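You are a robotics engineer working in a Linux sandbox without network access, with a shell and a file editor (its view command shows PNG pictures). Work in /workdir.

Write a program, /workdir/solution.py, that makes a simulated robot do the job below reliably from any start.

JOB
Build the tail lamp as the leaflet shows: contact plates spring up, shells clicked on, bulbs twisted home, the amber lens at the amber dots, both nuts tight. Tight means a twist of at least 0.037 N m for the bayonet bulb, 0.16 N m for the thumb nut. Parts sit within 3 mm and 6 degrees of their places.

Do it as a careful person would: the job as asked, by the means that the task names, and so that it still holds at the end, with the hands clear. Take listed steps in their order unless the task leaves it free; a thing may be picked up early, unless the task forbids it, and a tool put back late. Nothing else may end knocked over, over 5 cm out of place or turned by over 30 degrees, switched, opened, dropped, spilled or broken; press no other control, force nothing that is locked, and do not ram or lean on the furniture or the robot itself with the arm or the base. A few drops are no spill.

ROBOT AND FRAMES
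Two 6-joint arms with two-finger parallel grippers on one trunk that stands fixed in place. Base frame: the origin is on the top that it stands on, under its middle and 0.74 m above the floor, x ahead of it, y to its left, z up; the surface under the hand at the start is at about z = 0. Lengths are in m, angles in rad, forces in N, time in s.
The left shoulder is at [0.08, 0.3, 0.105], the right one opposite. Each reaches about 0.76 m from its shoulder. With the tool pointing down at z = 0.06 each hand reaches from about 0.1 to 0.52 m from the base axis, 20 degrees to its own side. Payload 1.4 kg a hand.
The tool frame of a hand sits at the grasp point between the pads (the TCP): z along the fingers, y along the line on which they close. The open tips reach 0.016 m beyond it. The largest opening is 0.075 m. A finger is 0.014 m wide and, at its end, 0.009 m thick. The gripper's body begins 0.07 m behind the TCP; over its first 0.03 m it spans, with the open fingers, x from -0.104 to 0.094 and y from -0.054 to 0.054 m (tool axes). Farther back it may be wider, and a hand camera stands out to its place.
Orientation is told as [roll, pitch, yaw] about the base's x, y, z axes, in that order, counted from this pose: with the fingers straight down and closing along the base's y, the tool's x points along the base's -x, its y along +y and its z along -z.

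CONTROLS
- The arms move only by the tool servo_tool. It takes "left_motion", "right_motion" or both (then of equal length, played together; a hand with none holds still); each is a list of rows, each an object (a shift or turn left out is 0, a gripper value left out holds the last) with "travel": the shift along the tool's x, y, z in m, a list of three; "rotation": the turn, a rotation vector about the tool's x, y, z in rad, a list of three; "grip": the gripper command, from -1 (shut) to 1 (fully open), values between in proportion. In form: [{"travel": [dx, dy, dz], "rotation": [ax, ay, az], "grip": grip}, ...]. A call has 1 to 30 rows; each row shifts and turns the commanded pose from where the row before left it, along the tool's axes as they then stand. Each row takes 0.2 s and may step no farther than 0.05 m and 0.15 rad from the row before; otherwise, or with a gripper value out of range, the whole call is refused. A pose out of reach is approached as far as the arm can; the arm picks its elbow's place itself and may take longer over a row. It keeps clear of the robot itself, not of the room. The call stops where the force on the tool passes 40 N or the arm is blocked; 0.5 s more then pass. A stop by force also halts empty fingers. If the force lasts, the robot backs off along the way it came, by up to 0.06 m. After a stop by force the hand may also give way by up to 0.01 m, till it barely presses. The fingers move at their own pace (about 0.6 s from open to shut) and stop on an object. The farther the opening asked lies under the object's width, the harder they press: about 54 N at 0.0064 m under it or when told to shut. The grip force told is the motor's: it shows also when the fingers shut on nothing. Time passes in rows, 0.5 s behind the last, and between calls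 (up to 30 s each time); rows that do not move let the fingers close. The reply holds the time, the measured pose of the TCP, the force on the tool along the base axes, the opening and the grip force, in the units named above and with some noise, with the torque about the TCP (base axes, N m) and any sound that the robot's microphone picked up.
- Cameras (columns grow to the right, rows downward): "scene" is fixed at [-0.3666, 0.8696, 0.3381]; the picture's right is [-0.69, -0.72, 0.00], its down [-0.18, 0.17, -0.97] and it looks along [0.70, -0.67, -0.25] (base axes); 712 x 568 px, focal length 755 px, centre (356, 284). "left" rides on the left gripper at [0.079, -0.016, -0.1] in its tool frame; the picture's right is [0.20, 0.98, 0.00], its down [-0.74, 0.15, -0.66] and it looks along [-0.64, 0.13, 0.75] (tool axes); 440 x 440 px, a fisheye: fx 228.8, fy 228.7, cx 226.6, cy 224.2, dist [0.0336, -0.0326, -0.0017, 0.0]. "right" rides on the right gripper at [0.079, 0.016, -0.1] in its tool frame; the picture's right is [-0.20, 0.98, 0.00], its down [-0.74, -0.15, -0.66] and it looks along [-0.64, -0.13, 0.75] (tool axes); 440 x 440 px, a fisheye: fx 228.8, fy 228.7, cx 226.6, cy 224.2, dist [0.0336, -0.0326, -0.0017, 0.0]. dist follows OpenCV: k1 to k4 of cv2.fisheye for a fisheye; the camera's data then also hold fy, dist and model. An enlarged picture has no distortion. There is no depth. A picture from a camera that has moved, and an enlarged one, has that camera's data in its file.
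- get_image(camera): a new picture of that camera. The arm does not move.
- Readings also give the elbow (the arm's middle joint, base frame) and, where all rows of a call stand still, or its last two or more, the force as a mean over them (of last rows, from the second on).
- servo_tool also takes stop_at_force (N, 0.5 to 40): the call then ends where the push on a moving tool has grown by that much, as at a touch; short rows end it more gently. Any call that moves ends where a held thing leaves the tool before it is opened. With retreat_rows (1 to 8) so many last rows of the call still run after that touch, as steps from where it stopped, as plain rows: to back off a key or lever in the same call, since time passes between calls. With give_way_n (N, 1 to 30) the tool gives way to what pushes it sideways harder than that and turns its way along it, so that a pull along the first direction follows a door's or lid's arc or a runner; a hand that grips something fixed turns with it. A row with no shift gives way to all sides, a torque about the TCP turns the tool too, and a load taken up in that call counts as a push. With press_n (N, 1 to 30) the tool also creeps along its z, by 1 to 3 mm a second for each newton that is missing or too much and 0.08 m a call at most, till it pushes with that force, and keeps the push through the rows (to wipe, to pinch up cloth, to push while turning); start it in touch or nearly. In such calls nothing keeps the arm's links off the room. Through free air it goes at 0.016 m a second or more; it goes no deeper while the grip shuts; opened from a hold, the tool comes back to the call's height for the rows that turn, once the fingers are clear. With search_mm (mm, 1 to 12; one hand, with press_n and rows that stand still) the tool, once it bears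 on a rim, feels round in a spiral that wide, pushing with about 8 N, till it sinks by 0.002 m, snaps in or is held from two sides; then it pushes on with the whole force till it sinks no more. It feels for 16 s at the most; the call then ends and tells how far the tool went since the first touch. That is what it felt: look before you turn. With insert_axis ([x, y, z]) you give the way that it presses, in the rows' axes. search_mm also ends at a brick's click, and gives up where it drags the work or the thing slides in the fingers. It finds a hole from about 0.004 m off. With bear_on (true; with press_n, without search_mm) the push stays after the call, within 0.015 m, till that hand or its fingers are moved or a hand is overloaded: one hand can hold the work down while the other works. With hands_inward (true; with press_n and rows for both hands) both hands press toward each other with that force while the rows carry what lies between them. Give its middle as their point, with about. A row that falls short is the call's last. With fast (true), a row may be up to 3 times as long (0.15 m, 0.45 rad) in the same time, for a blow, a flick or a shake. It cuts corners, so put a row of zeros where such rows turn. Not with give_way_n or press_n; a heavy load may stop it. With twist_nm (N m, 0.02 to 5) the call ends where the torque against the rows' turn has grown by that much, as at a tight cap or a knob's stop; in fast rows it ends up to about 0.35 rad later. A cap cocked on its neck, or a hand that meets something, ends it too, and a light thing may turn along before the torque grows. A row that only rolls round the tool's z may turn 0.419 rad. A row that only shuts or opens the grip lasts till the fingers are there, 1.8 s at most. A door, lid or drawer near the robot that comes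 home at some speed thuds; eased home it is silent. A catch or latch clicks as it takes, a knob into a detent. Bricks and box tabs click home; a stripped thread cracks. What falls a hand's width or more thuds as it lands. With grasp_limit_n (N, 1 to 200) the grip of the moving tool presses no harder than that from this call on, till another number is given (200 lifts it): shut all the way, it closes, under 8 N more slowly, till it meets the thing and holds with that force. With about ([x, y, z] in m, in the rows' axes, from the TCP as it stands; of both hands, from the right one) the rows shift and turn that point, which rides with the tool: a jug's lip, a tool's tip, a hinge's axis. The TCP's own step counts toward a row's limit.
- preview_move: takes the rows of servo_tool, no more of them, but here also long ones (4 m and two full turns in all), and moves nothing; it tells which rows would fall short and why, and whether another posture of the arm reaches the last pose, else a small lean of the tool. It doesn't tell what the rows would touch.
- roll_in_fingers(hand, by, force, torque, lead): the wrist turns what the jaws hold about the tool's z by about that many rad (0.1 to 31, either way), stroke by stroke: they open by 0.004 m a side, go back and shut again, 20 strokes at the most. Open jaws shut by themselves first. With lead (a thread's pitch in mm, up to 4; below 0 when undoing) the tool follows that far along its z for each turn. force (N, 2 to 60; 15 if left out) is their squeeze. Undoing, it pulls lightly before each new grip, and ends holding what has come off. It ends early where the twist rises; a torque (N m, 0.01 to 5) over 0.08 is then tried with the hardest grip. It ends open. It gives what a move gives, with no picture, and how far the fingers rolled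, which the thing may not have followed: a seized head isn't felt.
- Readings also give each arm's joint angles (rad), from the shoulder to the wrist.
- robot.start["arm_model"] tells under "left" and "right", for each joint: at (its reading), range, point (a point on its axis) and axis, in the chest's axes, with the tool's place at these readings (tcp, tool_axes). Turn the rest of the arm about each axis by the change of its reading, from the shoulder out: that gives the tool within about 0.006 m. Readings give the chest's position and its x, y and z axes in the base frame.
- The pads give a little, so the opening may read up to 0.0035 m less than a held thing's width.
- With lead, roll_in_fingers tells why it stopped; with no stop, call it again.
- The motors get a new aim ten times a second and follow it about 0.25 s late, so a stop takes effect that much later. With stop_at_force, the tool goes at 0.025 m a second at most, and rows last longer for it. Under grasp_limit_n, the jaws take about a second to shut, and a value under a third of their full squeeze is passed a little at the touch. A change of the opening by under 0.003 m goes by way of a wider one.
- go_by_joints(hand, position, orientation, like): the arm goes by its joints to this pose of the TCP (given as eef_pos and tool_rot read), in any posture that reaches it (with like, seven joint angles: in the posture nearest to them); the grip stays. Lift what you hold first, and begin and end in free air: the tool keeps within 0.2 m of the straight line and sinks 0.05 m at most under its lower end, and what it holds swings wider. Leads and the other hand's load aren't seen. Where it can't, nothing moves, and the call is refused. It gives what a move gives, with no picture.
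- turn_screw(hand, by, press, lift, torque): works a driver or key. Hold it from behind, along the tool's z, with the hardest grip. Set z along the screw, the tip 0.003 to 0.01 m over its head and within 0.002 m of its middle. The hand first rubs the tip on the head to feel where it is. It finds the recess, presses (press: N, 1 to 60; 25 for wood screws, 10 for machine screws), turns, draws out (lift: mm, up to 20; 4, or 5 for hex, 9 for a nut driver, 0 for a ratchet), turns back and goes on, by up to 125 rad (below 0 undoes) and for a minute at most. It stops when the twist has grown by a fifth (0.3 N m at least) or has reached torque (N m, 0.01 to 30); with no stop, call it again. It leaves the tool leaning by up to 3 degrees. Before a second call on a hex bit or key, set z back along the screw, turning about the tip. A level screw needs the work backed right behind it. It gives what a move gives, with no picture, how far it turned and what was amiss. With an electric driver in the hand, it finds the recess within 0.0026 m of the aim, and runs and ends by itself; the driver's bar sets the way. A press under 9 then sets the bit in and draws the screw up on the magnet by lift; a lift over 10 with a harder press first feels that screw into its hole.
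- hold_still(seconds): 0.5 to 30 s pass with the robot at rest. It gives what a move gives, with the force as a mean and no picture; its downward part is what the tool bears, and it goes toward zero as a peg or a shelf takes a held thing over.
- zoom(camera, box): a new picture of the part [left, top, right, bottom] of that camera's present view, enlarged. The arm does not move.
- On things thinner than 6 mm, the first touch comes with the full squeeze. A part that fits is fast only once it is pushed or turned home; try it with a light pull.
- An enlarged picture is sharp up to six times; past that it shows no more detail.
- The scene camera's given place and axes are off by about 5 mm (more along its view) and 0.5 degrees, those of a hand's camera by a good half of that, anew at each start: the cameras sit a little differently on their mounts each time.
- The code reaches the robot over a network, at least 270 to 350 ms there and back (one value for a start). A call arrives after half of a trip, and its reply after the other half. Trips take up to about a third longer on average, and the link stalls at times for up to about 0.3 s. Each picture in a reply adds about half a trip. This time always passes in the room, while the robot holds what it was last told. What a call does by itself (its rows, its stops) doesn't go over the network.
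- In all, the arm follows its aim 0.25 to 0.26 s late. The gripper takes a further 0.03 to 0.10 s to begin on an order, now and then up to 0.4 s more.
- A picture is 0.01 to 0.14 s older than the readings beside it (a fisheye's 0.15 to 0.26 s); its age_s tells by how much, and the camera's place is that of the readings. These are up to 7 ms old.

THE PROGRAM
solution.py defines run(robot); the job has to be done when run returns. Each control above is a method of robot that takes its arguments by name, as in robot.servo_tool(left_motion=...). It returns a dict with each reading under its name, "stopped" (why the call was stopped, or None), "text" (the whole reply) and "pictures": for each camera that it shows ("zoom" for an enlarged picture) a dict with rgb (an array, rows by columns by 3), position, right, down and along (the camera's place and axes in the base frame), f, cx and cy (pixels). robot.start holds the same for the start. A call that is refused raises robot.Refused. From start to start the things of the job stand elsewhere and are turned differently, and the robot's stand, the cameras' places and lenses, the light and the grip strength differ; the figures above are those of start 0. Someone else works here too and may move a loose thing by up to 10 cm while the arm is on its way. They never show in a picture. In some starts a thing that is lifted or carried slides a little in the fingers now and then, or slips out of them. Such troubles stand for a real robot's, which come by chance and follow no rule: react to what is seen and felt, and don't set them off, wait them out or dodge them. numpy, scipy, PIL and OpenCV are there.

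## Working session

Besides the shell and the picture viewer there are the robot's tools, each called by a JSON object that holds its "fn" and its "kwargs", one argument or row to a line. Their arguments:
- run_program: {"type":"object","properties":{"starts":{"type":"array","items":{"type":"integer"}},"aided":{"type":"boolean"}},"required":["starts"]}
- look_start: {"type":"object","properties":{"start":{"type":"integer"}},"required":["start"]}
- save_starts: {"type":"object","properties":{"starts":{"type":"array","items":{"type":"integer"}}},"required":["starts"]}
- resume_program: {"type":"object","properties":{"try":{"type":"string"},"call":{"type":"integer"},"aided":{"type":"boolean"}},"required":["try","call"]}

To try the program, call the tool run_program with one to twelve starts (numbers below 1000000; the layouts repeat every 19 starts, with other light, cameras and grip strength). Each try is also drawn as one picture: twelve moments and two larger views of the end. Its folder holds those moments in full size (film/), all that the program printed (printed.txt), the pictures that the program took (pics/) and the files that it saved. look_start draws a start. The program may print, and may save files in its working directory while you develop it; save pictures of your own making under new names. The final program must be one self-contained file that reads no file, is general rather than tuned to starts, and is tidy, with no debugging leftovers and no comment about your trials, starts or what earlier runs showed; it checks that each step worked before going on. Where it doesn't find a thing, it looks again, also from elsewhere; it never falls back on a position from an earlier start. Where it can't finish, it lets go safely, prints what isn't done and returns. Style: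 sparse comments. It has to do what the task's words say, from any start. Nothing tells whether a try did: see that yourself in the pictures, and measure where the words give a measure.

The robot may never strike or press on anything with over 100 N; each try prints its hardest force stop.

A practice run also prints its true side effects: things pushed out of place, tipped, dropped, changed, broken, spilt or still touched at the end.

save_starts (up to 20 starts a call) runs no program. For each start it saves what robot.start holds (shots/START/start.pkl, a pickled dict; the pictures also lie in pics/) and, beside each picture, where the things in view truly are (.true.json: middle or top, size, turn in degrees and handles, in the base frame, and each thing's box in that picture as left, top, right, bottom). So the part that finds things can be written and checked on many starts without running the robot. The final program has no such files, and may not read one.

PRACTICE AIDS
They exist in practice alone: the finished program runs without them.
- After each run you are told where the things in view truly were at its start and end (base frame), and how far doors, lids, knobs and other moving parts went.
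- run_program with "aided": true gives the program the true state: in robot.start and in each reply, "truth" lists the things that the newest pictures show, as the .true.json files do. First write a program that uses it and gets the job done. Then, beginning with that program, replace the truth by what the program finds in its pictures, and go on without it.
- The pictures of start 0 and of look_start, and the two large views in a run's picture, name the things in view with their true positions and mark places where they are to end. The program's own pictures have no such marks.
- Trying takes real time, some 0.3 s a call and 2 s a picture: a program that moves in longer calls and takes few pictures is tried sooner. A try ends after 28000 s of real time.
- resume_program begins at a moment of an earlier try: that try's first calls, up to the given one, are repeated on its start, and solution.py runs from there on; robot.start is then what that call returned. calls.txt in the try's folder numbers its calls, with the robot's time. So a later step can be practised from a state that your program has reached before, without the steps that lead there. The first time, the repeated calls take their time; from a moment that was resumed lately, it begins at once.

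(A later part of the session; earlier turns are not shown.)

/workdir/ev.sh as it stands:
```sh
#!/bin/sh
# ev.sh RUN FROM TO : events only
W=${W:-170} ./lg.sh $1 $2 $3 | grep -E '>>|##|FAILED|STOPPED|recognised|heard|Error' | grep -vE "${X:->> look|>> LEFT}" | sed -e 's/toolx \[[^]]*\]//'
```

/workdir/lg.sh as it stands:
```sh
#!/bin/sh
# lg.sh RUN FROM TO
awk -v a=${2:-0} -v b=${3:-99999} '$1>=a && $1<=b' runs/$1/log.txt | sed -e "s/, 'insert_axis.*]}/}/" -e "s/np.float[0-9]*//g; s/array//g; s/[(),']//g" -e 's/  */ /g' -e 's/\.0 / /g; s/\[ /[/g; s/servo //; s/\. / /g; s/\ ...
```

{"fn": "run_program", "kwargs": {
  "starts": [114,115,116,117,119,121,122,123,124,126,131,132]
}}

```text
start 114: the program ran to its end; ended at 2005 s after 767 calls; force stops 0; side effects: none; picture: runs/040_start114/film.png
truly, at the start (base frame, m): bulb contact plate middle [0.184, 0.472, 0.007], turned -44.0 degrees; bulb contact plate middle [0.248, 0.349, 0.005], turned -129.0 degrees; bulb contact plate middle [0.294, 0.288, 0.007], turned -5.0 degrees; amber lens middle [0.454, 0.332, 0.031], turned -6.0 degrees; red lens middle [0.483, 0.508, 0.031], turned -117.0 degrees; white lens middle [0.429, 0.416, 0.031], turned 76.0 degrees; bezel middle [0.477, -0.223, 0.017], turned -88.0 degrees; socket shell middle [0.278, 0.412, 0.017], turned 23.0 degrees; bayonet bulb middle [0.167, -0.104, 0.019], turned -55.0 degrees; socket shell middle [0.343, 0.442, 0.017], turned -81.0 degrees; bayonet bulb middle [0.128, -0.18, 0.019], turned -162.0 degrees; socket shell middle [0.476, 0.184, 0.017], turned 81.0 degrees; bayonet bulb middle [0.302, -0.2, 0.019], turned -12.0 degrees; thumb nut middle [0.365, -0.101, 0.008], turned 166.0 degrees; thumb nut middle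 [0.394, -0.252, 0.008], turned 85.0 degrees; bezel rest middle [0.477, -0.223, 0.007], turned -88.0 degrees
truly, at the end (base frame, m): amber lens middle [0.361, 0.166, 0.047], turned -64.0 degrees; red lens middle [0.36, 0.1, 0.047], turned 20.0 degrees; bezel middle [0.36, 0.101, 0.026], turned -91.0 degrees; thumb nut middle [0.361, 0.225, 0.036], turned -172.0 degrees; thumb nut middle [0.361, -0.025, 0.036], turned 61.0 degrees; plate board middle [0.184, 0.359, 0.009], turned -65.0 degrees; bulb block middle [0.26, -0.175, 0.009], turned -90.0 degrees; bezel rest middle [0.478, -0.223, 0.007], turned -88.0 degrees; taped shell carton middle [0.655, -0.42, 0.043], turned -95.0 degrees
The tail lamp is built.

start 115: the program ran to its end; ended at 1710 s after 664 calls; force stops 0; side effects: none; picture: runs/040_start115/film.png
truly, at the start (base frame, m): bulb contact plate middle [0.246, 0.535, 0.007], turned 53.0 degrees; bulb contact plate middle [0.212, 0.342, 0.025], turned -166.0 degrees; bulb contact plate middle [0.24, 0.274, 0.011], turned 29.0 degrees; amber lens middle [0.476, 0.31, 0.031], turned 43.0 degrees; red lens middle [0.463, 0.518, 0.031], turned 96.0 degrees; white lens middle [0.416, 0.43, 0.031], turned 93.0 degrees; bezel middle [0.476, -0.098, 0.017], turned -93.0 degrees; socket shell middle [0.324, 0.563, 0.017], turned 69.0 degrees; bayonet bulb middle [0.218, -0.052, 0.019], turned -73.0 degrees; socket shell middle [0.282, 0.409, 0.017], turned 44.0 degrees; bayonet bulb middle [0.189, -0.172, 0.019], turned -13.0 degrees; socket shell middle [0.347, 0.363, 0.017], turned 100.0 degrees; bayonet bulb middle [0.354, -0.265, 0.019], turned 51.0 degrees; thumb nut middle [0.259, 0.015, 0.008], turned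 -108.0 degrees; thumb nut middle [0.337, -0.1, 0.008], turned 79.0 degrees; bezel rest middle [0.476, -0.098, 0.007], turned -93.0 degrees
truly, at the end (base frame, m): amber lens middle [0.361, 0.216, 0.047], turned 44.0 degrees; red lens middle [0.36, 0.15, 0.047], turned -128.0 degrees; white lens middle [0.36, 0.084, 0.047], turned -56.0 degrees; bezel middle [0.361, 0.15, 0.026], turned -90.0 degrees; thumb nut middle [0.361, 0.275, 0.036], turned 82.0 degrees; thumb nut middle [0.36, 0.025, 0.036], turned -124.0 degrees; plate board middle [0.212, 0.342, 0.009], turned -96.0 degrees; bulb block middle [0.26, -0.125, 0.009], turned -90.0 degrees; bezel rest middle [0.476, -0.098, 0.007], turned -93.0 degrees; tail lamp back middle [0.36, 0.15, 0.022], turned -90.0 degrees; taped shell carton middle [0.655, -0.37, 0.043], turned -95.0 degrees
The tail lamp is built.

start 116: the program ran to its end; ended at 1609 s after 617 calls; force stops 0; side effects: none; picture: runs/040_start116/film.png
truly, at the start (base frame, m): bulb contact plate middle [0.161, 0.04, 0.007], turned 96.0 degrees; bulb contact plate middle [0.157, -0.033, 0.025], turned -130.0 degrees; bulb contact plate middle [0.25, -0.104, 0.007], turned 55.0 degrees; amber lens middle [0.44, -0.09, 0.031], turned 47.0 degrees; red lens middle [0.444, 0.18, 0.031], turned -174.0 degrees; white lens middle [0.586, 0.008, 0.031], turned -113.0 degrees; bezel middle [0.479, -0.64, 0.017], turned -96.0 degrees; socket shell middle [0.292, -0.035, 0.017], turned 1.0 degrees; bayonet bulb middle [0.186, -0.418, 0.019], turned 14.0 degrees; socket shell middle [0.372, 0.0, 0.017], turned -95.0 degrees; bayonet bulb middle [0.143, -0.504, 0.019], turned -91.0 degrees; socket shell middle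 [0.24, -0.197, 0.017], turned 46.0 degrees; bayonet bulb middle [0.315, -0.584, 0.019], turned 60.0 degrees; thumb nut middle [0.239, -0.425, 0.008], turned -136.0 degrees; thumb nut middle [0.386, -0.603, 0.008], turned -16.0 degrees; bulb block middle [0.26, -0.575, 0.009], turned -90.0 degrees
truly, at the end (base frame, m): amber lens middle [0.36, -0.235, 0.047], turned -28.0 degrees; red lens middle [0.36, -0.3, 0.047], turned -160.0 degrees; white lens middle [0.36, -0.366, 0.047], turned 158.0 degrees; bezel middle [0.36, -0.301, 0.026], turned -90.0 degrees; thumb nut middle [0.361, -0.176, 0.036], turned 18.0 degrees; thumb nut middle [0.359, -0.425, 0.036], turned -86.0 degrees; bulb block middle [0.26, -0.575, 0.009], turned -90.0 degrees; tail lamp back middle [0.36, -0.301, 0.022], turned -90.0 degrees; plate board middle [0.157, -0.033, 0.009], turned -60.0 degrees; bezel rest middle [0.479, -0.64, 0.007], turned -96.0 degrees; taped lens carton middle [0.645, 0.2, 0.065], turned -87.0 degrees
The tail lamp is built.

start 117: the program ran to its end; ended at 1603 s after 597 calls; force stops 0; side effects: none; picture: runs/040_start117/film.png
truly, at the start (base frame, m): bulb contact plate middle [0.2, 0.523, 0.007], turned -173.0 degrees; bulb contact plate middle [0.217, 0.458, 0.007], turned 63.0 degrees; bulb contact plate middle [0.198, 0.335, 0.007], turned 51.0 degrees; amber lens middle [0.357, 0.307, 0.031], turned -72.0 degrees; red lens middle [0.37, 0.517, 0.031], turned 145.0 degrees; white lens middle [0.416, 0.413, 0.031], turned -25.0 degrees; bezel middle [0.39, -0.119, 0.017], turned -90.0 degrees; socket shell middle [0.256, 0.533, 0.017], turned 166.0 degrees; bayonet bulb middle [0.171, -0.016, 0.019], turned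 -160.0 degrees; socket shell middle [0.281, 0.452, 0.017], turned 13.0 degrees; bayonet bulb middle [0.294, -0.079, 0.019], turned -100.0 degrees; socket shell middle [0.307, 0.393, 0.017], turned 91.0 degrees; bayonet bulb middle [0.256, -0.239, 0.019], turned -145.0 degrees; thumb nut middle [0.25, -0.077, 0.008], turned -94.0 degrees; thumb nut middle [0.278, -0.124, 0.008], turned 49.0 degrees; taped shell carton middle [0.555, -0.37, 0.043], turned -95.0 degrees
truly, at the end (base frame, m): amber lens middle [0.26, 0.216, 0.047], turned -117.0 degrees; red lens middle [0.26, 0.15, 0.047], turned -80.0 degrees; white lens middle [0.26, 0.084, 0.047], turned 139.0 degrees; bezel middle [0.261, 0.149, 0.026], turned -90.0 degrees; thumb nut middle [0.261, 0.275, 0.036], turned 81.0 degrees; thumb nut middle [0.259, 0.025, 0.036], turned -3.0 degrees; plate board middle [0.16, 0.44, 0.009], turned -90.0 degrees; bulb block middle [0.16, -0.125, 0.009], turned -90.0 degrees; bezel rest middle [0.39, -0.119, 0.007], turned -90.0 degrees; taped shell carton middle [0.555, -0.37, 0.043], turned -95.0 degrees; tail lamp back middle [0.26, 0.15, 0.022], turned -90.0 degrees
The tail lamp is built.

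start 119: the program ran to its end; ended at 2050 s after 803 calls; force stops 0; side effects: none; picture: runs/040_start119/film.png
truly, at the start (base frame, m): bulb contact plate middle [0.191, 0.348, 0.025], turned -69.0 degrees; bulb contact plate middle [0.207, 0.41, 0.007], turned -20.0 degrees; bulb contact plate middle [0.246, 0.286, 0.005], turned 160.0 degrees; amber lens middle [0.473, 0.315, 0.031], turned 140.0 degrees; red lens middle [0.598, 0.416, 0.031], turned -177.0 degrees; white lens middle [0.281, 0.415, 0.031], turned -10.0 degrees; bezel middle [0.476, -0.149, 0.017], turned -91.0 degrees; socket shell middle [0.468, 0.465, 0.017], turned 135.0 degrees; bayonet bulb middle [0.074, -0.058, 0.019], turned -13.0 degrees; socket shell middle [0.374, 0.376, 0.017], turned 94.0 degrees; bayonet bulb middle [0.211, -0.055, 0.019], turned -6.0 degrees; socket shell middle [0.334, 0.309, 0.017], turned 37.0 degrees; bayonet bulb middle [0.182, -0.191, 0.019], turned 66.0 degrees; thumb nut middle [0.257, 0.009, 0.008], turned -126.0 degrees; thumb nut middle [0.404, -0.174, 0.008], turned -163.0 degrees; bezel rest middle [0.476, -0.149, 0.007], turned -91.0 degrees
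truly, at the end (base frame, m): amber lens middle [0.361, 0.165, 0.047], turned 80.0 degrees; red lens middle [0.36, 0.099, 0.047], turned 143.0 degrees; white lens middle [0.361, 0.033, 0.047], turned -84.0 degrees; bezel middle [0.36, 0.099, 0.026], turned -90.0 degrees; thumb nut middle [0.361, 0.225, 0.036], turned 34.0 degrees; thumb nut middle [0.361, -0.025, 0.036], turned 157.0 degrees; plate board middle [0.196, 0.3, 0.009], turned -84.0 degrees; bulb block middle [0.26, -0.175, 0.009], turned -90.0 degrees; bezel rest middle [0.476, -0.149, 0.007], turned -91.0 degrees; taped shell carton middle [0.655, -0.42, 0.043], turned -95.0 degrees
The tail lamp is built.

start 121: the program ran to its end; ended at 1703 s after 641 calls; force stops 0; side effects: none; picture: runs/040_start121/film.png
truly, at the start (base frame, m): bulb contact plate middle [0.154, 0.078, 0.007], turned 48.0 degrees; bulb contact plate middle [0.121, 0.012, 0.007], turned 180.0 degrees; bulb contact plate middle [0.244, -0.102, 0.007], turned 58.0 degrees; amber lens middle [0.424, -0.147, 0.031], turned 82.0 degrees; red lens middle [0.394, 0.161, 0.031], turned -75.0 degrees; white lens middle [0.533, 0.024, 0.031], turned 95.0 degrees; bezel middle [0.42, -0.577, 0.017], turned -96.0 degrees; socket shell middle [0.283, 0.168, 0.017], turned 138.0 degrees; bayonet bulb middle [0.332, -0.492, 0.019], turned -159.0 degrees; socket shell middle [0.385, 0.035, 0.017], turned -154.0 degrees; bayonet bulb middle [0.154, -0.45, 0.019], turned -70.0 degrees; socket shell middle [0.364, -0.034, 0.017], turned 75.0 degrees; bayonet bulb middle [0.116, -0.59, 0.019], turned 114.0 degrees; thumb nut middle [0.203, -0.401, 0.008], turned 132.0 degrees; thumb nut middle [0.34,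 -0.588, 0.008], turned 30.0 degrees; bulb block middle [0.21, -0.525, 0.009], turned -90.0 degrees
truly, at the end (base frame, m): amber lens middle [0.31, -0.184, 0.047], turned 80.0 degrees; red lens middle [0.31, -0.249, 0.047], turned -62.0 degrees; white lens middle [0.309, -0.315, 0.047], turned 7.0 degrees; bezel middle [0.31, -0.249, 0.026], turned 90.0 degrees; thumb nut middle [0.311, -0.125, 0.036], turned -38.0 degrees; thumb nut middle [0.309, -0.375, 0.036], turned 127.0 degrees; bulb block middle [0.21, -0.525, 0.009], turned -90.0 degrees; plate board middle [0.21, 0.04, 0.009], turned -90.0 degrees; tail lamp back middle [0.31, -0.25, 0.022], turned -90.0 degrees; bezel rest middle [0.421, -0.577, 0.007], turned -97.0 degrees; taped lens carton middle [0.595, 0.25, 0.065], turned -87.0 degrees
The tail lamp is built.

start 122: the program ran to its end; ended at 1819 s after 695 calls; force stops 0; side effects: none; picture: runs/040_start122/film.png
truly, at the start (base frame, m): bulb contact plate middle [0.253, 0.395, 0.008], turned 66.0 degrees; bulb contact plate middle [0.193, 0.299, 0.007], turned -34.0 degrees; bulb contact plate middle [0.28, 0.182, 0.007], turned 26.0 degrees; amber lens middle [0.437, 0.219, 0.031], turned 136.0 degrees; red lens middle [0.465, 0.417, 0.031], turned -100.0 degrees; white lens middle [0.44, 0.339, 0.031], turned 105.0 degrees; bezel middle [0.486, -0.251, 0.017], turned -88.0 degrees; socket shell middle [0.353, 0.353, 0.017], turned 82.0 degrees; bayonet bulb middle [0.223, -0.144, 0.019], turned -94.0 degrees; bayonet bulb middle [0.339, -0.217, 0.019], turned 16.0 degrees; socket shell middle [0.34, 0.252, 0.017], turned 49.0 degrees; bayonet bulb middle [0.222, -0.447, 0.019], turned -34.0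 degrees; thumb nut middle [0.383, -0.331, 0.008], turned -19.0 degrees; thumb nut middle [0.378, -0.265, 0.008], turned -159.0 degrees; bezel rest middle [0.486, -0.251, 0.007], turned -88.0 degrees; bulb block middle [0.26, -0.275, 0.009], turned -90.0 degrees
truly, at the end (base frame, m): amber lens middle [0.361, 0.066, 0.047], turned -12.0 degrees; red lens middle [0.36, 0.0, 0.047], turned 67.0 degrees; white lens middle [0.36, -0.066, 0.047], turned 17.0 degrees; bezel middle [0.361, 0.0, 0.026], turned -90.0 degrees; thumb nut middle [0.359, -0.125, 0.036], turned -24.0 degrees; thumb nut middle [0.361, 0.125, 0.036], turned 82.0 degrees; bulb block middle [0.26, -0.275, 0.009], turned -90.0 degrees; plate board middle [0.262, 0.292, 0.009], turned -100.0 degrees; bezel rest middle [0.486, -0.251, 0.007], turned -88.0 degrees
The tail lamp is built.

start 123: the program ran to its end; ended at 1812 s after 716 calls; force stops 0; side effects: none; picture: runs/040_start123/film.png
truly, at the start (base frame, m): bulb contact plate middle [0.21, 0.212, 0.007], turned 45.0 degrees; bulb contact plate middle [0.159, 0.018, 0.012], turned 70.0 degrees; amber lens middle [0.392, 0.191, 0.031], turned -174.0 degrees; red lens middle [0.476, 0.328, 0.031], turned -81.0 degrees; white lens middle [0.394, 0.282, 0.031], turned 122.0 degrees; bezel middle [0.465, -0.411, 0.017], turned -75.0 degrees; socket shell middle [0.221, 0.38, 0.017], turned 165.0 degrees; bayonet bulb middle [0.203, -0.287, 0.019], turned -71.0 degrees; socket shell middle [0.273, 0.196, 0.017], turned -151.0 degrees; bayonet bulb middle [0.144, -0.401, 0.019], turned -25.0 degrees; socket shell middle [0.237, 0.083, 0.017], turned 104.0 degrees; bayonet bulb middle [0.33, -0.401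, 0.019], turned 166.0 degrees; thumb nut middle [0.263, -0.256, 0.008], turned 92.0 degrees; thumb nut middle [0.354, -0.496, 0.008], turned 30.0 degrees; bezel rest middle [0.465, -0.411, 0.007], turned -75.0 degrees; bulb block middle [0.26, -0.375, 0.009], turned -90.0 degrees
truly, at the end (base frame, m): amber lens middle [0.36, -0.035, 0.047], turned 156.0 degrees; red lens middle [0.36, -0.101, 0.047], turned -169.0 degrees; white lens middle [0.36, -0.167, 0.047], turned 91.0 degrees; bezel middle [0.36, -0.101, 0.026], turned 90.0 degrees; thumb nut middle [0.361, 0.025, 0.036], turned -114.0 degrees; thumb nut middle [0.36, -0.225, 0.036], turned 65.0 degrees; bulb block middle [0.26, -0.375, 0.009], turned -90.0 degrees; plate board middle [0.153, 0.098, 0.009], turned -80.0 degrees; bezel rest middle [0.465, -0.411, 0.007], turned -75.0 degrees; taped lens carton middle [0.645, 0.4, 0.065], turned -87.0 degrees
The tail lamp is built.

start 124: the program ran to its end; ended at 1691 s after 652 calls; force stops 0; side effects: none; picture: runs/040_start124/film.png
truly, at the start (base frame, m): bulb contact plate middle [0.218, 0.486, 0.007], turned -141.0 degrees; bulb contact plate middle [0.193, 0.389, 0.012], turned 158.0 degrees; bulb contact plate middle [0.133, 0.267, 0.017], turned -66.0 degrees; amber lens middle [0.473, 0.27, 0.031], turned 59.0 degrees; red lens middle [0.474, 0.567, 0.031], turned 97.0 degrees; white lens middle [0.575, 0.405, 0.031], turned -66.0 degrees; bezel middle [0.434, -0.237, 0.017], turned -100.0 degrees; socket shell middle [0.243, 0.382, 0.017], turned -98.0 degrees; bayonet bulb middle [0.19, 0.02, 0.019], turned -152.0 degrees; socket shell middle [0.332, 0.463, 0.017], turned 31.0 degrees; bayonet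 bulb middle [0.189, -0.129, 0.019], turned -172.0 degrees; socket shell middle [0.363, 0.335, 0.017], turned -72.0 degrees; bayonet bulb middle [0.303, -0.275, 0.019], turned -149.0 degrees; thumb nut middle [0.235, -0.064, 0.008], turned -119.0 degrees; thumb nut middle [0.312, -0.183, 0.008], turned 19.0 degrees; bezel rest middle [0.434, -0.237, 0.007], turned -100.0 degrees
truly, at the end (base frame, m): amber lens middle [0.36, 0.166, 0.047], turned 41.0 degrees; red lens middle [0.36, 0.1, 0.047], turned 7.0 degrees; white lens middle [0.36, 0.034, 0.047], turned 172.0 degrees; bezel middle [0.36, 0.101, 0.026], turned -91.0 degrees; thumb nut middle [0.361, 0.225, 0.036], turned 35.0 degrees; thumb nut middle [0.359, -0.025, 0.036], turned 8.0 degrees; plate board middle [0.157, 0.333, 0.009], turned -95.0 degrees; bulb block middle [0.26, -0.175, 0.009], turned -90.0 degrees; bezel rest middle [0.434, -0.237, 0.007], turned -100.0 degrees; taped shell carton middle [0.655, -0.42, 0.043], turned -95.0 degrees
The tail lamp is built.

start 126: the program ran to its end; ended at 1788 s after 701 calls; force stops 0; side effects: none; picture: runs/040_start126/film.png
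truly, at the start (base frame, m): bulb contact plate middle [0.31, 0.156, 0.007], turned -74.0 degrees; bulb contact plate middle [0.204, 0.115, 0.007], turned -71.0 degrees; bulb contact plate middle [0.247, -0.059, 0.007], turned 132.0 degrees; amber lens middle [0.478, -0.062, 0.031], turned 63.0 degrees; red lens middle [0.491, 0.249, 0.031], turned 111.0 degrees; white lens middle [0.459, 0.03, 0.031], turned -15.0 degrees; bezel middle [0.493, -0.535, 0.017], turned -90.0 degrees; socket shell middle [0.372, 0.262, 0.017], turned 43.0 degrees; bayonet bulb middle [0.224, -0.294, 0.019], turned -67.0 degrees; socket shell middle [0.372, 0.146, 0.017], turned 67.0 degrees; bayonet bulb middle [0.236, -0.445, 0.024], turned 94.0 degrees; socket shell middle [0.378, 0.035, 0.017], turned 118.0 degrees; bayonet bulb middle [0.076, -0.471, 0.019], turned 151.0 degrees; thumb nut middle [0.404, -0.409, 0.008], turned -3.0 degrees; thumb nut middle [0.313, -0.481, 0.008], turned -180.0 degrees; tail lamp back middle [0.36, -0.2, 0.022], turned -90.0 degrees
truly, at the end (base frame, m): amber lens middle [0.361, -0.134, 0.047], turned -22.0 degrees; red lens middle [0.36, -0.199, 0.047], turned 33.0 degrees; white lens middle [0.36, -0.265, 0.047], turned 101.0 degrees; bezel middle [0.361, -0.2, 0.026], turned 90.0 degrees; socket shell middle [0.36, -0.265, 0.033], turned -18.0 degrees; bayonet bulb middle [0.36, -0.265, 0.053], turned -97.0 degrees; thumb nut middle [0.361, -0.074, 0.036], turned 173.0 degrees; thumb nut middle [0.359, -0.324, 0.036], turned -137.0 degrees; bulb block middle [0.236, -0.445, 0.009], turned -86.0 degrees; tail lamp back middle [0.36, -0.199, 0.022], turned -90.0 degrees; plate board middle [0.193, -0.026, 0.009], turned -68.0 degrees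; bezel rest middle [0.493, -0.534, 0.007], turned -90.0 degrees; taped lens carton middle [0.645, 0.3, 0.065], turned -87.0 degrees
The tail lamp is built.

start 131: the program ran to its end; ended at 2142 s after 737 calls; force stops 0; side effects: none; picture: runs/040_start131/film.png
truly, at the start (base frame, m): bulb contact plate middle [0.156, 0.516, 0.007], turned -115.0 degrees; bulb contact plate middle [0.15, 0.454, 0.007], turned -29.0 degrees; bulb contact plate middle [0.172, 0.321, 0.007], turned 140.0 degrees; amber lens middle [0.404, 0.351, 0.031], turned -149.0 degrees; red lens middle [0.463, 0.621, 0.031], turned -110.0 degrees; white lens middle [0.41, 0.456, 0.031], turned 75.0 degrees; bezel middle [0.418, -0.094, 0.017], turned -93.0 degrees; socket shell middle [0.386, 0.548, 0.017], turned 74.0 degrees; bayonet bulb middle [0.248, -0.042, 0.009], turned -44.0 degrees; socket shell middle [0.3, 0.485, 0.017], turned 17.0 degrees; bayonet bulb middle [0.067, 0.054, 0.019], turned 155.0 degrees; socket shell middle [0.441, 0.224, 0.017], turned -161.0 degrees; bayonet bulb middle [0.212, -0.234, 0.019], turned -165.0 degrees; thumb nut middle [0.333, -0.06, 0.008], turned 170.0 degrees; thumb nut middle [0.317, -0.192, 0.008], turned 172.0 degrees; plate board middle [0.21, 0.44, 0.009], turned -90.0 degrees
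truly, at the end (base frame, m): amber lens middle [0.311, 0.216, 0.047], turned 123.0 degrees; red lens middle [0.31, 0.15, 0.047], turned 178.0 degrees; white lens middle [0.31, 0.084, 0.047], turned -152.0 degrees; bezel middle [0.31, 0.151, 0.026], turned -91.0 degrees; thumb nut middle [0.303, -0.045, 0.008], turned -57.0 degrees; thumb nut middle [0.311, 0.275, 0.036], turned 29.0 degrees; plate board middle [0.21, 0.44, 0.009], turned -90.0 degrees; bulb block middle [0.214, -0.13, 0.008], turned -89.0 degrees; bezel rest middle [0.418, -0.095, 0.007], turned -93.0 degrees; taped shell carton middle [0.605, -0.37, 0.043], turned -95.0 degrees; tail lamp back middle [0.31, 0.15, 0.022], turned -90.0 degrees
Stopped: the thumb nut cannot be reached
Not done: 1 x thumb nut

start 132: the program ran to its end; ended at 1693 s after 652 calls; force stops 0; side effects: none; picture: runs/040_start132/film.png
truly, at the start (base frame, m): bulb contact plate middle [0.314, 0.176, 0.007], turned 18.0 degrees; bulb contact plate middle [0.186, 0.119, 0.007], turned -69.0 degrees; bulb contact plate middle [0.258, -0.098, 0.013], turned -170.0 degrees; amber lens middle [0.464, 0.025, 0.031], turned 69.0 degrees; red lens middle [0.488, 0.193, 0.031], turned 175.0 degrees; white lens middle [0.423, 0.108, 0.031], turned 75.0 degrees; bezel middle [0.485, -0.495, 0.017], turned -90.0 degrees; socket shell middle [0.377, 0.215, 0.017], turned 96.0 degrees; bayonet bulb middle [0.174, -0.341, 0.019], turned -46.0 degrees; socket shell middle [0.333, 0.095, 0.017], turned 78.0 degrees; bayonet bulb middle [0.215, -0.328, 0.019], turned 97.0 degrees; socket shell middle [0.466, -0.063, 0.017], turned 99.0 degrees; bayonet bulb middle [0.126, -0.538, 0.019], turned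 84.0 degrees; thumb nut middle [0.354, -0.472, 0.008], turned 17.0 degrees; thumb nut middle [0.407, -0.485, 0.008], turned 20.0 degrees; bulb block middle [0.26, -0.475, 0.009], turned -90.0 degrees
truly, at the end (base frame, m): amber lens middle [0.359, -0.135, 0.047], turned 169.0 degrees; red lens middle [0.359, -0.201, 0.047], turned 117.0 degrees; white lens middle [0.36, -0.267, 0.047], turned -32.0 degrees; bezel middle [0.359, -0.202, 0.026], turned -90.0 degrees; bayonet bulb middle [0.36, -0.267, 0.053], turned 165.0 degrees; thumb nut middle [0.359, -0.076, 0.036], turned 163.0 degrees; thumb nut middle [0.36, -0.326, 0.036], turned 44.0 degrees; bulb block middle [0.26, -0.475, 0.009], turned -90.0 degrees; plate board middle [0.238, -0.005, 0.009], turned -82.0 degrees; tail lamp back middle [0.36, -0.201, 0.022], turned -90.0 degrees; bezel rest middle [0.485, -0.495, 0.007], turned -90.0 degrees; taped lens carton middle [0.645, 0.3, 0.065], turned -87.0 degrees
The tail lamp is built.
```

```bash
cd /workdir; for d in runs/040_*; do n=$(basename $d); echo == $n; ./ev.sh $n 0 9999 | grep -E "FAILED|STUCK|pop|recover|REFUSED|MOVED|thud|sits False|tight False" | cut -c1-170 | head -24; done
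```

```text
== 040_start114
518 >> STUCK bezel 0 r est [-1.3 2.1 55.2] tilt 5 true
== 040_start115
== 040_start116
142 FAILED in take the socket shell is not where it was
142 ## recover
== 040_start117
== 040_start119
127 FAILED in take the left hand did not get where it was sent
127 ## recover
139 FAILED in call a call was refused: it found no way there; nothing moved
139 FAILED in take the left hand did not get where it was sent
139 ## recover
179 FAILED in take the left hand did not get where it was sent
179 ## recover
305 >> STUCK socket_shell 66 l est [-2.6 0.2 23.1] tilt 2 true
498 FAILED in advance the red lens cannot be reached
504 FAILED in advance the red lens cannot be reached
== 040_start121
81 FAILED in take the contact plate is not where it was
81 ## recover
== 040_start122
202 >> STUCK socket_shell 0 l est [-3.6 -2.5 21.8] tilt 2 true
== 040_start123
136 FAILED in take the contact plate is not where it was
136 ## recover
468 FAILED in take the right hand did not get where it was sent
468 ## recover
== 040_start124
== 040_start126
415 >> sits False [1.1 -4.1 -2 0.9 0.4 -0.3]
== 040_start131
108 FAILED in take the contact plate is not where it was
108 ## recover
447 FAILED in advance the red lens cannot be reached
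578 FAILED in take the left hand did not get where it was sent
578 ## recover
586 FAILED in advance the thumb nut cannot be reached
706 FAILED in advance the thumb nut cannot be reached
709 FAILED in advance the thumb nut cannot be reached
712 FAILED in advance the thumb nut cannot be reached
715 FAILED in advance the thumb nut cannot be reached
718 FAILED in advance the thumb nut cannot be reached
721 FAILED in advance the thumb nut cannot be reached
724 FAILED in advance the thumb nut cannot be reached
727 FAILED in advance the thumb nut cannot be reached
730 FAILED in advance the thumb nut cannot be reached
733 FAILED in advance the thumb nut cannot be reached
736 FAILED in advance the thumb nut cannot be reached
== 040_start132
```

```bash
cd /workdir; grep -nE "##|FAILED|>> (LEFT|STUCK|entered|tight)|thud|heard" runs/040_start131/log.txt | cut -c1-190 | tail -75
```

```text
369:230 ## take bulb [243.3 -47.8   9. ] tilt 86 right cost 9.4 lean 41 ('to', array([ 276., -108.,    0.]), 0)
388:248 ## examine bulb [60.8 55.6 18.3] 0.89
399:253 ## take bulb [62.7 49.8 18.3] tilt 0 left cost 8.5 lean 37 ('to', array([195., 150.,   0.]), 0)
417:270 ## examine bulb [199.  154.3  18.5] 1.00
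427:274 ## take bulb [202.  153.4  18.3] tilt 0 left cost 1.4 lean 0 final 195
454:294 >> entered bulb 66 l est [ 0.6 -2.1 36.1] tilt 1 true
468:302 >> tight True
471:304 >> LEFT bulb 66 l est [ 0.4 -0.7 64.3] tilt 0 true
473:304 ## examine bulb [ 278.9 -109.3   29.9] 1.00
484:309 ## take bulb [266.8 -95.    8.9] tilt 85 left cost 7.6 lean 38 ('to', array([195., 150.,  -0.]), 0)
502:326 ## examine bulb [198.1 154.1  18.5] 1.00
512:330 ## take bulb [200.9 153.4  18.3] tilt 0 left cost 1.2 lean 0 final 195
537:348 >> entered bulb 0 l est [ 0.5 -0.2 36.2] tilt 0 true
551:356 >> tight True
554:358 >> LEFT bulb 0 l est [ 1.8  0.5 64.9] tilt 0 true
556:358 ## examine bulb [ 204.7 -239.7   18.3] 0.67
567:363 ## take bulb [ 207.2 -238.    18.3] tilt 0 right cost 5.3 lean 0 ('to', array([195.,  24.,   0.]), 0)
585:380 ## examine bulb [194.9  21.4  18.9] 1.00
595:384 ## take bulb [196.9  22.7  18.3] tilt 0 left cost 1.1 lean 0 final 195
623:405 >> entered bulb -66 l est [-0.6 -0.3 33.6] tilt 0 true
637:413 >> tight True
640:415 >> LEFT bulb -66 l est [ 2.4 -0.  62.8] tilt 0 true
642:415 ## examine amber lens [392.8 350.2  30.6] 0.83
652:419 ## take amber lens [403.  351.4  30.6] tilt 0 left cost 1.6 lean 0 final 0
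678:439 >> entered amber_lens 66 l est [ 0.6  0.6 14.7] tilt 1 true
684:443 >> LEFT amber_lens 66 l est [ 1.3 -0.8 75.3] tilt 1 true
686:443 ## examine red lens [458.6 615.8  30.6] 0.75
696:447 FAILED in advance the red lens cannot be reached
697:447 ## examine red lens [462.  621.9  30.6] 1.00
706:450 ## take red lens [460.9 624.1  30.6] tilt 0 left cost 5.4 lean 43 final 0
734:472 >> entered red_lens 0 l est [ 1.4 -2.4 15.6] tilt 1 true
740:476 >> LEFT red_lens 0 l est [ 3.2 -4.4 73.4] tilt 2 true
742:476 ## examine white lens [400.4 457.4  30.6] 0.62
752:480 ## take white lens [407.1 456.7  30.6] tilt 0 left cost 1.3 lean 0 final 0
779:501 >> entered white_lens -66 l est [ 0.8 -0.5 16.6] tilt 0 true
785:505 >> LEFT white_lens -66 l est [ 2.8 -2.7 80. ] tilt 0 true
787:505 ## examine bezel [411.3 -97.9  15. ] 1.00
792:509 ## take bezel [ 414.5 -102.6   13.3] tilt 0 right cost 1.7 lean 20 final 0
950:558 >> entered bezel 0 r est [ 0.7 -0.6 26.1] tilt 3 true
956:562 >> LEFT bezel 0 r est [ 5.1 -1.3 57.6] tilt 3 true
958:562 ## examine thumb nut [326.9 -62.1   7.4] 0.83
968:566 ## take thumb nut [327.9 -64.3   7.4] tilt 0 left cost 1.8 lean 0 final 127
981:578 FAILED in take the left hand did not get where it was sent
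982:578 ## recover
985:580 ## examine thumb nut [329.7 -68.5   7.4] 1.00
997:586 FAILED in advance the thumb nut cannot be reached
998:586 ## examine thumb nut [ 311.4 -197.2    7.4] 0.80
1007:589 ## take thumb nut [ 312.  -197.6    7.4] tilt 0 right cost 5.7 lean 0 ('to', array([195.,  24.,   0.]), 0)
1036:606 ## examine thumb nut [195.   24.8   8.9] 1.00
1046:610 ## take thumb nut [197.2  25.8   7.4] tilt 0 left cost 1.5 lean 0 final 127
1087:640 >> entered thumb_nut 125 l est [-0.1 -0.3 33.7] tilt 0 true
1175:700 >> tight True
1178:702 >> LEFT thumb_nut 125 l est [ 2.2 -3.8 47.5] tilt 0 true
1180:702 ## examine thumb nut [298.5 -48.7   7.6] 1.00
1190:706 FAILED in advance the thumb nut cannot be reached
1191:706 ## examine thumb nut [297.1 -48.3   7.7] 1.00
1200:709 FAILED in advance the thumb nut cannot be reached
1201:709 ## examine thumb nut [297.  -48.9   7.6] 1.00
1210:712 FAILED in advance the thumb nut cannot be reached
1211:712 ## examine thumb nut [296.6 -48.9   7.6] 1.00
1220:715 FAILED in advance the thumb nut cannot be reached
1221:715 ## examine thumb nut [296.5 -49.7   7.6] 1.00
1230:718 FAILED in advance the thumb nut cannot be reached
1231:718 ## examine thumb nut [295.7 -49.8   7.6] 1.00
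1240:721 FAILED in advance the thumb nut cannot be reached
1241:721 ## examine thumb nut [296.2 -48.9   7.7] 1.00
1250:724 FAILED in advance the thumb nut cannot be reached
1251:724 ## examine thumb nut [297.4 -48.7   7.6] 1.00
1260:727 FAILED in advance the thumb nut cannot be reached
1261:727 ## examine thumb nut [297.6 -48.1   7.6] 1.00
1270:730 FAILED in advance the thumb nut cannot be reached
1271:730 ## examine thumb nut [298.  -48.2   7.6] 1.00
1280:733 FAILED in advance the thumb nut cannot be reached
1281:733 ## examine thumb nut [297.7 -48.4   7.6] 1.00
1290:736 FAILED in advance the thumb nut cannot be reached
```

```bash
cd /workdir; sed -n 958,1000p runs/040_start131/log.txt | cut -c1-220; cat src/h_plan.py
```

```text
562 ## examine thumb nut [326.9 -62.1   7.4] 0.83
563   r 12 t1330 [329.6 -63.1  87.6] F [5 4 2] Tz0.06 w70.8   
564   r 1 t1332 [329.9 -63.5  87.4] F [5 4 2] Tz0.06 w75.1   
566    fit nut 0.79 114 [327.9 -64.3  -1.2] d [-0.8  0.  -1.2 -0.2  1.   0.2]
566    fit bulb 0.32 51 [321.5 -66.   -4.9] d [-6.5 -1.2 -4.9  0.6  0.2 -0. ]
566    fit nut 0.39 70 [333.8 -61.2  12.9] d [ 0.4  0.5  1.8 -0.2  0.3 -0.6]
566    fit nut 0.36 65 [333.9 -63.6  14.1] d [-0.2 -0.1  3.  -0.1  0.1  1.9]
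566    fit nut 0.40 72 [330.4 -61.   16.7] d [-1.8 -0.8  5.6 -0.1  0.4 -2. ]
566    fit nut 0.41 94 [328.5 -64.   16.7] d [-0.2  0.3  1.8  0.2  0.7  0. ]
566    recognised thumb nut 0.79 (array([327.9, -64.3,  -1.2]), 1)
566 ## take thumb nut [327.9 -64.3   7.4] tilt 0 left cost 1.8 lean 0 final 127
567   r 13 t1344 [ 229.3 -348.7  129.4] F [1 1 2] Tz0.03 w75.1   
568   l 1 t1346 [114.9 472.7 128. ] F [-1  0  0] Tz-0.06 w46.4   
569   l 30 t1355 [234.8  86.5 114.2] F [-1  4 -2] Tz0.06 w45.4   
570   l 9 t1358 [326.1 -61.6  45. ] F [ 0 -1  2] Tz0.03 w45.4   
571    fit nut 0.86 125 [326.2 -64.2   0. ] d [-1.7  0.1  0.   0.1 -0.2  0.1]
572   l 4 t1361 [325.7 -64.2  29.4] F [-4  8 -1] Tz-0.05 w45.4   
573    fit nut 0.82 119 [325.1 -65.5   0.6] d [-1.1 -1.3  0.6 -0.  -0.1 -0. ]
574   l 4 t1364 [326.1 -66.6  22.1] F [0 1 3] Tz0.07 w45.4   
575   l 3 t1366 [326.  -66.6  22.2] F [ 1 -3  2] Tz-0.01 w45.4   
576   l 1 t1368 [327.  -67.6  23.6] F [ 4 -7  6] Tz-0.01 w22.7 {'grasp_limit_n': 35}  
577   l 6 t1370 [329.4 -68.2  49.3] F [-4  6 -1] Tz-0.03 w0.0  stopped in row 6 (left hand): the held thing left the tool; the commanded pose is now the measured one 
578   sync l [329.4 -68.3  49.4]  
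578 FAILED in take the left hand did not get where it was sent
578 ## recover
579   l 1 t1373 [329.4 -68.4  49.5] F [0 0 0] Tz0.00 w13.9   
580   l 3 t1374 [330.7 -68.4  49.8] F [-3  6 -1] Tz0.00 w13.9   
580 ## examine thumb nut [329.7 -68.5   7.4] 1.00
581   l 30 t1384 [167.5 490.5 121.8] F [2 4 1] Tz-0.05 w13.9   
582   l 6 t1386 [115.  475.9 127.7] F [1 3 2] Tz-0.03 w13.9   
583   l 1 t1387 [115.2 475.5 127.5] F [2 4 2] Tz-0.04 w74.6   
584   r 17 t1392 [329.4 -64.2  88.3] F [4 6 2] Tz-0.03 w75.1   
586    fit nut 0.51 74 [298.2 -49.   -4.3] d [ 0.5  0.6 -4.3 -0.7  0.3  0.4]
586    fit bulb 0.35 54 [292.9 -54.5  -2.4] d [-4.4 -4.4 -2.4  0.4  0.5  0. ]
586    fit nut 0.69 158 [298.6 -48.6  13.6] d [ 0.9  1.  -1.2 -0.5  0.6 -0.4]
586    fit nut 0.41 75 [298.6 -43.9  11.4] d [ 0.1 -0.1  0.3  0.1 -0.  -1.4]
586    fit nut 0.45 83 [301.1 -43.1  11.1] d [ 0.8  1.5 -0.1  0.   0.2 -1.2]
586    fit nut 0.47 86 [302.6 -45.3   9.7] d [ 0.7  0.4 -1.4  0.2 -0.1 -2.1]
586    recognised thumb nut 0.69 (array([298.6, -48.6,  13.6]), 179)
586 FAILED in advance the thumb nut cannot be reached
586 ## examine thumb nut [ 311.4 -197.2    7.4] 0.80
587   r 8 t1413 [ 318.1 -198.8   86.2] F [5 2 1] Tz-0.06 w75.1   
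589    fit nut 0.78 113 [ 312.  -197.6   -1.3] d [-0.5  0.2 -1.3 -0.1  0.4 -0.1]
# ---------------------------------------------------------------- planning

class Room:
    """Distances to all that stands on the table, below zero inside it, from a map of heights.
    Tall things are mapped least exactly, so distances to them count a third."""
    CELL, LEVEL, CORNER, SHAPE = 3 * MM, 5 * MM, np.array([-0.15, -0.96]), (640, 320)

    def __init__(self, heights):
        layers, blocked, above = [], None, np.float32(1)
        for level in np.arange(0, 0.15, self.LEVEL):
            free = np.uint8(heights <= level + MM)
            if blocked is None or (free != blocked).any():
                outside, inside = (cv2.distanceTransform(mask, cv2.DIST_L2, 5) for mask in (free, 1 - free))
                blocked, distance = free, (outside - np.maximum(inside - 1, 0)) * self.CELL
            above = np.minimum(distance, np.maximum(above, 0) + self.LEVEL)
            layers.append(above)
        tall = cv2.distanceTransform(np.uint8(heights < 0.133), cv2.DIST_L2, 5) * self.CELL
        self.field = np.minimum(np.array(layers) - self.CELL / 2, tall / 3)
        self.near = cv2.dilate(heights, np.ones((29, 29)))

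    @classmethod
    def cells(cls, points):
        return (points[..., :2] - cls.CORNER) / cls.CELL

    @classmethod
    def index(cls, points):
        i = np.clip(np.nan_to_num(np.round(cls.cells(points))), 0, np.array(cls.SHAPE[::-1]) - 1).astype(int)
        return i[..., 1], i[..., 0]

    @classmethod
    def under(cls, corners):
        mask = np.zeros(cls.SHAPE, np.uint8)
        return cv2.fillConvexPoly(mask, cv2.convexHull(np.int32(np.round(cls.cells(corners) * 8))), 1, shift=3) > 0

    @classmethod
    def add(cls, heights, corners):
        np.maximum(heights, corners[:, 2].max(), out=heights, where=cls.under(corners))

    def gaps(self, points):
        level = np.clip(np.nan_to_num(points[..., 2]) / self.LEVEL, 0, len(self.field) - 1).astype(int)
        return self.field[(level, *self.index(points))]

    def wrist_gaps(self, link, q):
        """How far the wrist's motors are above what stands near them."""
        _, _, points, axes = link.chain(q)
        motors = np.stack([points[..., 3, :], points[..., 4, :], points[..., 4, :] + 0.06 * axes[..., 4, :]], -2)
        return (motors[..., 2] - 0.045 - self.near[self.index(motors)]).min(-1)


def strain(arm, room, tools, opening, lift, berth=2 * MM):
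    """The costs of tool poses that are reached from lift above: infinite where out of reach or in something's way."""
    cost = np.full(tools.p.shape[:-1], np.inf)
    corners = hull(opening)
    tips = corners[:, 2] > 0
    floor = tools.R[..., 2, :] @ corners.T + tools.p[..., 2:] - 5 * MM * ~tips
    left = (floor.min(-1) > 0) & (tools.z[..., 2] < -0.4) & (norm(flat(tools.p) - arm.link.base * [1, -1, 1]) > 0.2)
    low, high = (arm.joints(tools.R[left], tools.p[left] + EZ * up) for up in (0, lift))
    margin = np.minimum(arm.link.margin(low), arm.link.margin(high))
    reached = margin > 2 * DEG
    left[left], q, margin = reached, low[reached], margin[reached]
    own = np.minimum(arm.link.elbow_room(q, opening), arm.link.elbow_room(high[reached], opening))
    points = corners @ tools.R[left].transpose(0, 2, 1) + tools.p[left][:, None]
    gap = np.minimum(room.gaps(points) - berth * ~tips, np.where(tips, own[:, None], floor[left] + 3 * MM)).min(1)
    cost[left] = (3 * np.exp(-margin / (4 * DEG)) + 4 * np.exp(-gap / (4 * MM)) + 0.05 * q[:, 5] ** 2
                  + np.where((gap > 1 * MM) & (room.wrist_gaps(arm.link, q) > 0), 0, np.inf))
    return cost


def opened(grasp, slack=10 * MM):
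    return min(grasp.width + slack, OPENING)


def best_pick(arm, room, thing, grasp):
    """The cheapest way to take a thing with one of a grasp's spins: cost, tool pose in its frame, and opening."""
    spins = turns(grasp.spins if thing.upright else min(grasp.spins, 2)) @ grasp.pose
    tools = thing.pose @ spins
    doubts = sum(3 * np.exp(((tools.R * R).sum((1, 2)) - 3) / 0.15) for hand, R in thing.tried if hand == arm.hand)
    options = []
    for slack, extra in ((22 * MM, 0), (11 * MM, 0.7)):
        costs = strain(arm, room, tools, opened(grasp, slack), 0.02) + extra + doubts
        options.append((costs.min(), spins[np.argmin(costs)], opened(grasp, slack)))
    return min(options, key=lambda option: option[0])


def longest_stroke(arm, room, seat, kind):
    """For turning a part clockwise on its seat: the cost, the part's pose to begin at and the angle."""
    goals, grasp = seat @ turns(48)[::-1], kind.grasps[0]
    tools = goals @ grasp.pose
    costs, entries = (strain(arm, room, tools, grasp.width, lift, -3 * MM)
                      for lift in (0.016, kind.fitting.rim - kind.fitting.rest + 0.014))
    costs[angle(tools.R[..., 0], flat(seat.p - arm.belief.lamp().p)) < kind.twist.aside] = np.inf
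    count, start = max((np.argmin(np.roll(costs < 5, -start)) * (entries[start] < 5), start) for start in range(48))
    stroke = min(count - 1, 26) * 2 * np.pi / 48
    return (costs[start] / 3 + (2 / stroke) ** 2 if stroke > 0.5 else np.inf), goals[start], stroke


def best_end(arm, room, kind, seat, grasp):
    """The cheapest way to hold a part on its seat: the cost, the part's pose and how far it can be turned from there."""
    if kind.twist and grasp is kind.grasps[0]:
        return longest_stroke(arm, room, seat, kind)
    if kind.twist or not any(grasp is other for other in kind.grasps):
        return np.inf, seat, 0.0
    goals = seat @ turns(2 if kind is FRAME else 24)
    costs = strain(arm, room, goals @ grasp.pose, opened(grasp), kind.fitting.halts[0] - kind.fitting.rest - 4 * MM)
    return costs.min() + grasp.risk, goals[np.argmin(costs)], 0.0


def ways_to_lie(thing):
    """Poses to let a thing go in, each with the number of the pose it comes to rest in and a cost."""
    def way(R, end, cost=0.0, fall=0):
        return resting(thing.model, R).shifted(EZ * fall * MM), end, cost
    ways = [way(np.eye(3), 0)]
    if thing.upright and thing.kind is CONTACT and angle(thing.pose.z, EZ) > 6 * DEG:
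        ways += [way(rot(axis * a * DEG), 0, 0.5) for axis in (EX, EY) for a in (-20, 20)]
    if not thing.upright:
        heading = unit(flat(thing.pose.R[:, 1 if abs(thing.pose.R[2, 1]) < 0.7 else 0]))
        ways.append(way(np.array([heading, np.cross(EZ, heading), EZ]) @ thing.pose.R, 1))
        if thing.kind is CONTACT:
            ways += [way(rot(axis * k * a * DEG), 0, (a / 45) ** 4 + fall / 4, fall) for axis in (EX, EY) for k in (-1, 1)
                     for a, fall in ((20, 0), (45, 0), (54, 0), (62, 0), (54, 8), (60, 14))]
        elif thing.pose.z[2] < -0.7:
            ways += [way(rot(EY * thing.kind.lying * DEG), 2, fall / 4, fall) for fall in (0, 10)]
    poses, ends, costs = zip(*ways)
    return stack(poses), np.array(ends), np.array(costs)


# hold: the tool's pose in the part's frame; goal: the part's pose when it is let go, on its seat if final.
Move = namedtuple("Move", "cost arm grasp hold opening goal stroke final")


def plan_in_place(arms, room, thing, seat):
    """The move that takes hold of a part that is partly in, as it has to be held on its seat."""
    moves = []
    for arm, grasp in itertools.product(arms, thing.kind.grasps):
        cost, goal, stroke = best_end(arm, room, thing.kind, seat, grasp)
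        moves.append(Move(cost + grasp.cost, arm, grasp, grasp.pose, opened(grasp), goal, stroke, True))
    move = min(moves, key=lambda move: move.cost)
    thing.pose = Pose(turn_onto(EZ, thing.pose.z) @ move.goal.R, thing.pose.p)
    return move


def plan(arms, room, thing, seat, spots):
    """The first move of the cheapest way to the seat; on the way the part may be put down at some of the spots."""
    kind = thing.kind
    if thing.partly_in(seat):
        return plan_in_place(arms, room, thing, seat)
    options = [(arm, grasp) for arm in arms for grasp in kind.grasps + ([] if thing.upright else kind.side_grasps)]
    picks = [best_pick(arm, room, thing, grasp) for arm, grasp in options]
    ends = [best_end(arm, room, kind, seat, grasp) for arm, grasp in options]
    own = np.array([grasp.cost for _, grasp in options])
    to_take, to_end = np.array([pick[0] for pick in picks]) + own, np.array([end[0] for end in ends])

    def move(i, cost, goal, stroke, final):
        (arm, grasp), (_, hold, opening) = options[i], picks[i]
        return Move(to_take[i] + cost, arm, grasp, hold, opening, goal @ grasp.pose @ hold.inv, stroke, final)
    best = np.argmin(to_take + to_end)
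    direct = move(best, *ends[best], True)
    if direct.cost < 5 or len(spots) == 0:
        return direct

    ways, lands, extra = ways_to_lie(thing)
    places = stack([Pose(p=spot) for spot in spots])[:, None] @ turns(18) @ ways[:, None, None]
    handling = np.array([strain(arm, room, places @ grasp.pose, opened(grasp), 0.02) for arm, grasp in options])
    detour = 4 + 3 * (norm(spots - thing.middle) + norm(spots - seat.p) - norm(thing.middle - seat.p))
    to_go = to_end
    for _ in range(3):
        onward = (handling + (own + to_go)[:, None, None, None]).min(0)
        if kind.lying:
            level = np.abs(ways.z[:, 2]) > 0.9
            onward[level] = onward[level].min(-1, keepdims=True)
        total = (handling + onward[lands] + extra[:, None, None] + detour[:, None]).reshape(len(options), -1)
        to_go = np.minimum(to_end, total.min(1))
    best = np.argmin(to_take + total.min(1))
    goal = places[np.unravel_index(np.argmin(total[best]), places.p.shape[:-1])]
    return min(direct, move(best, total[best].min(), goal, 0.0, False), key=lambda option: option.cost)
```

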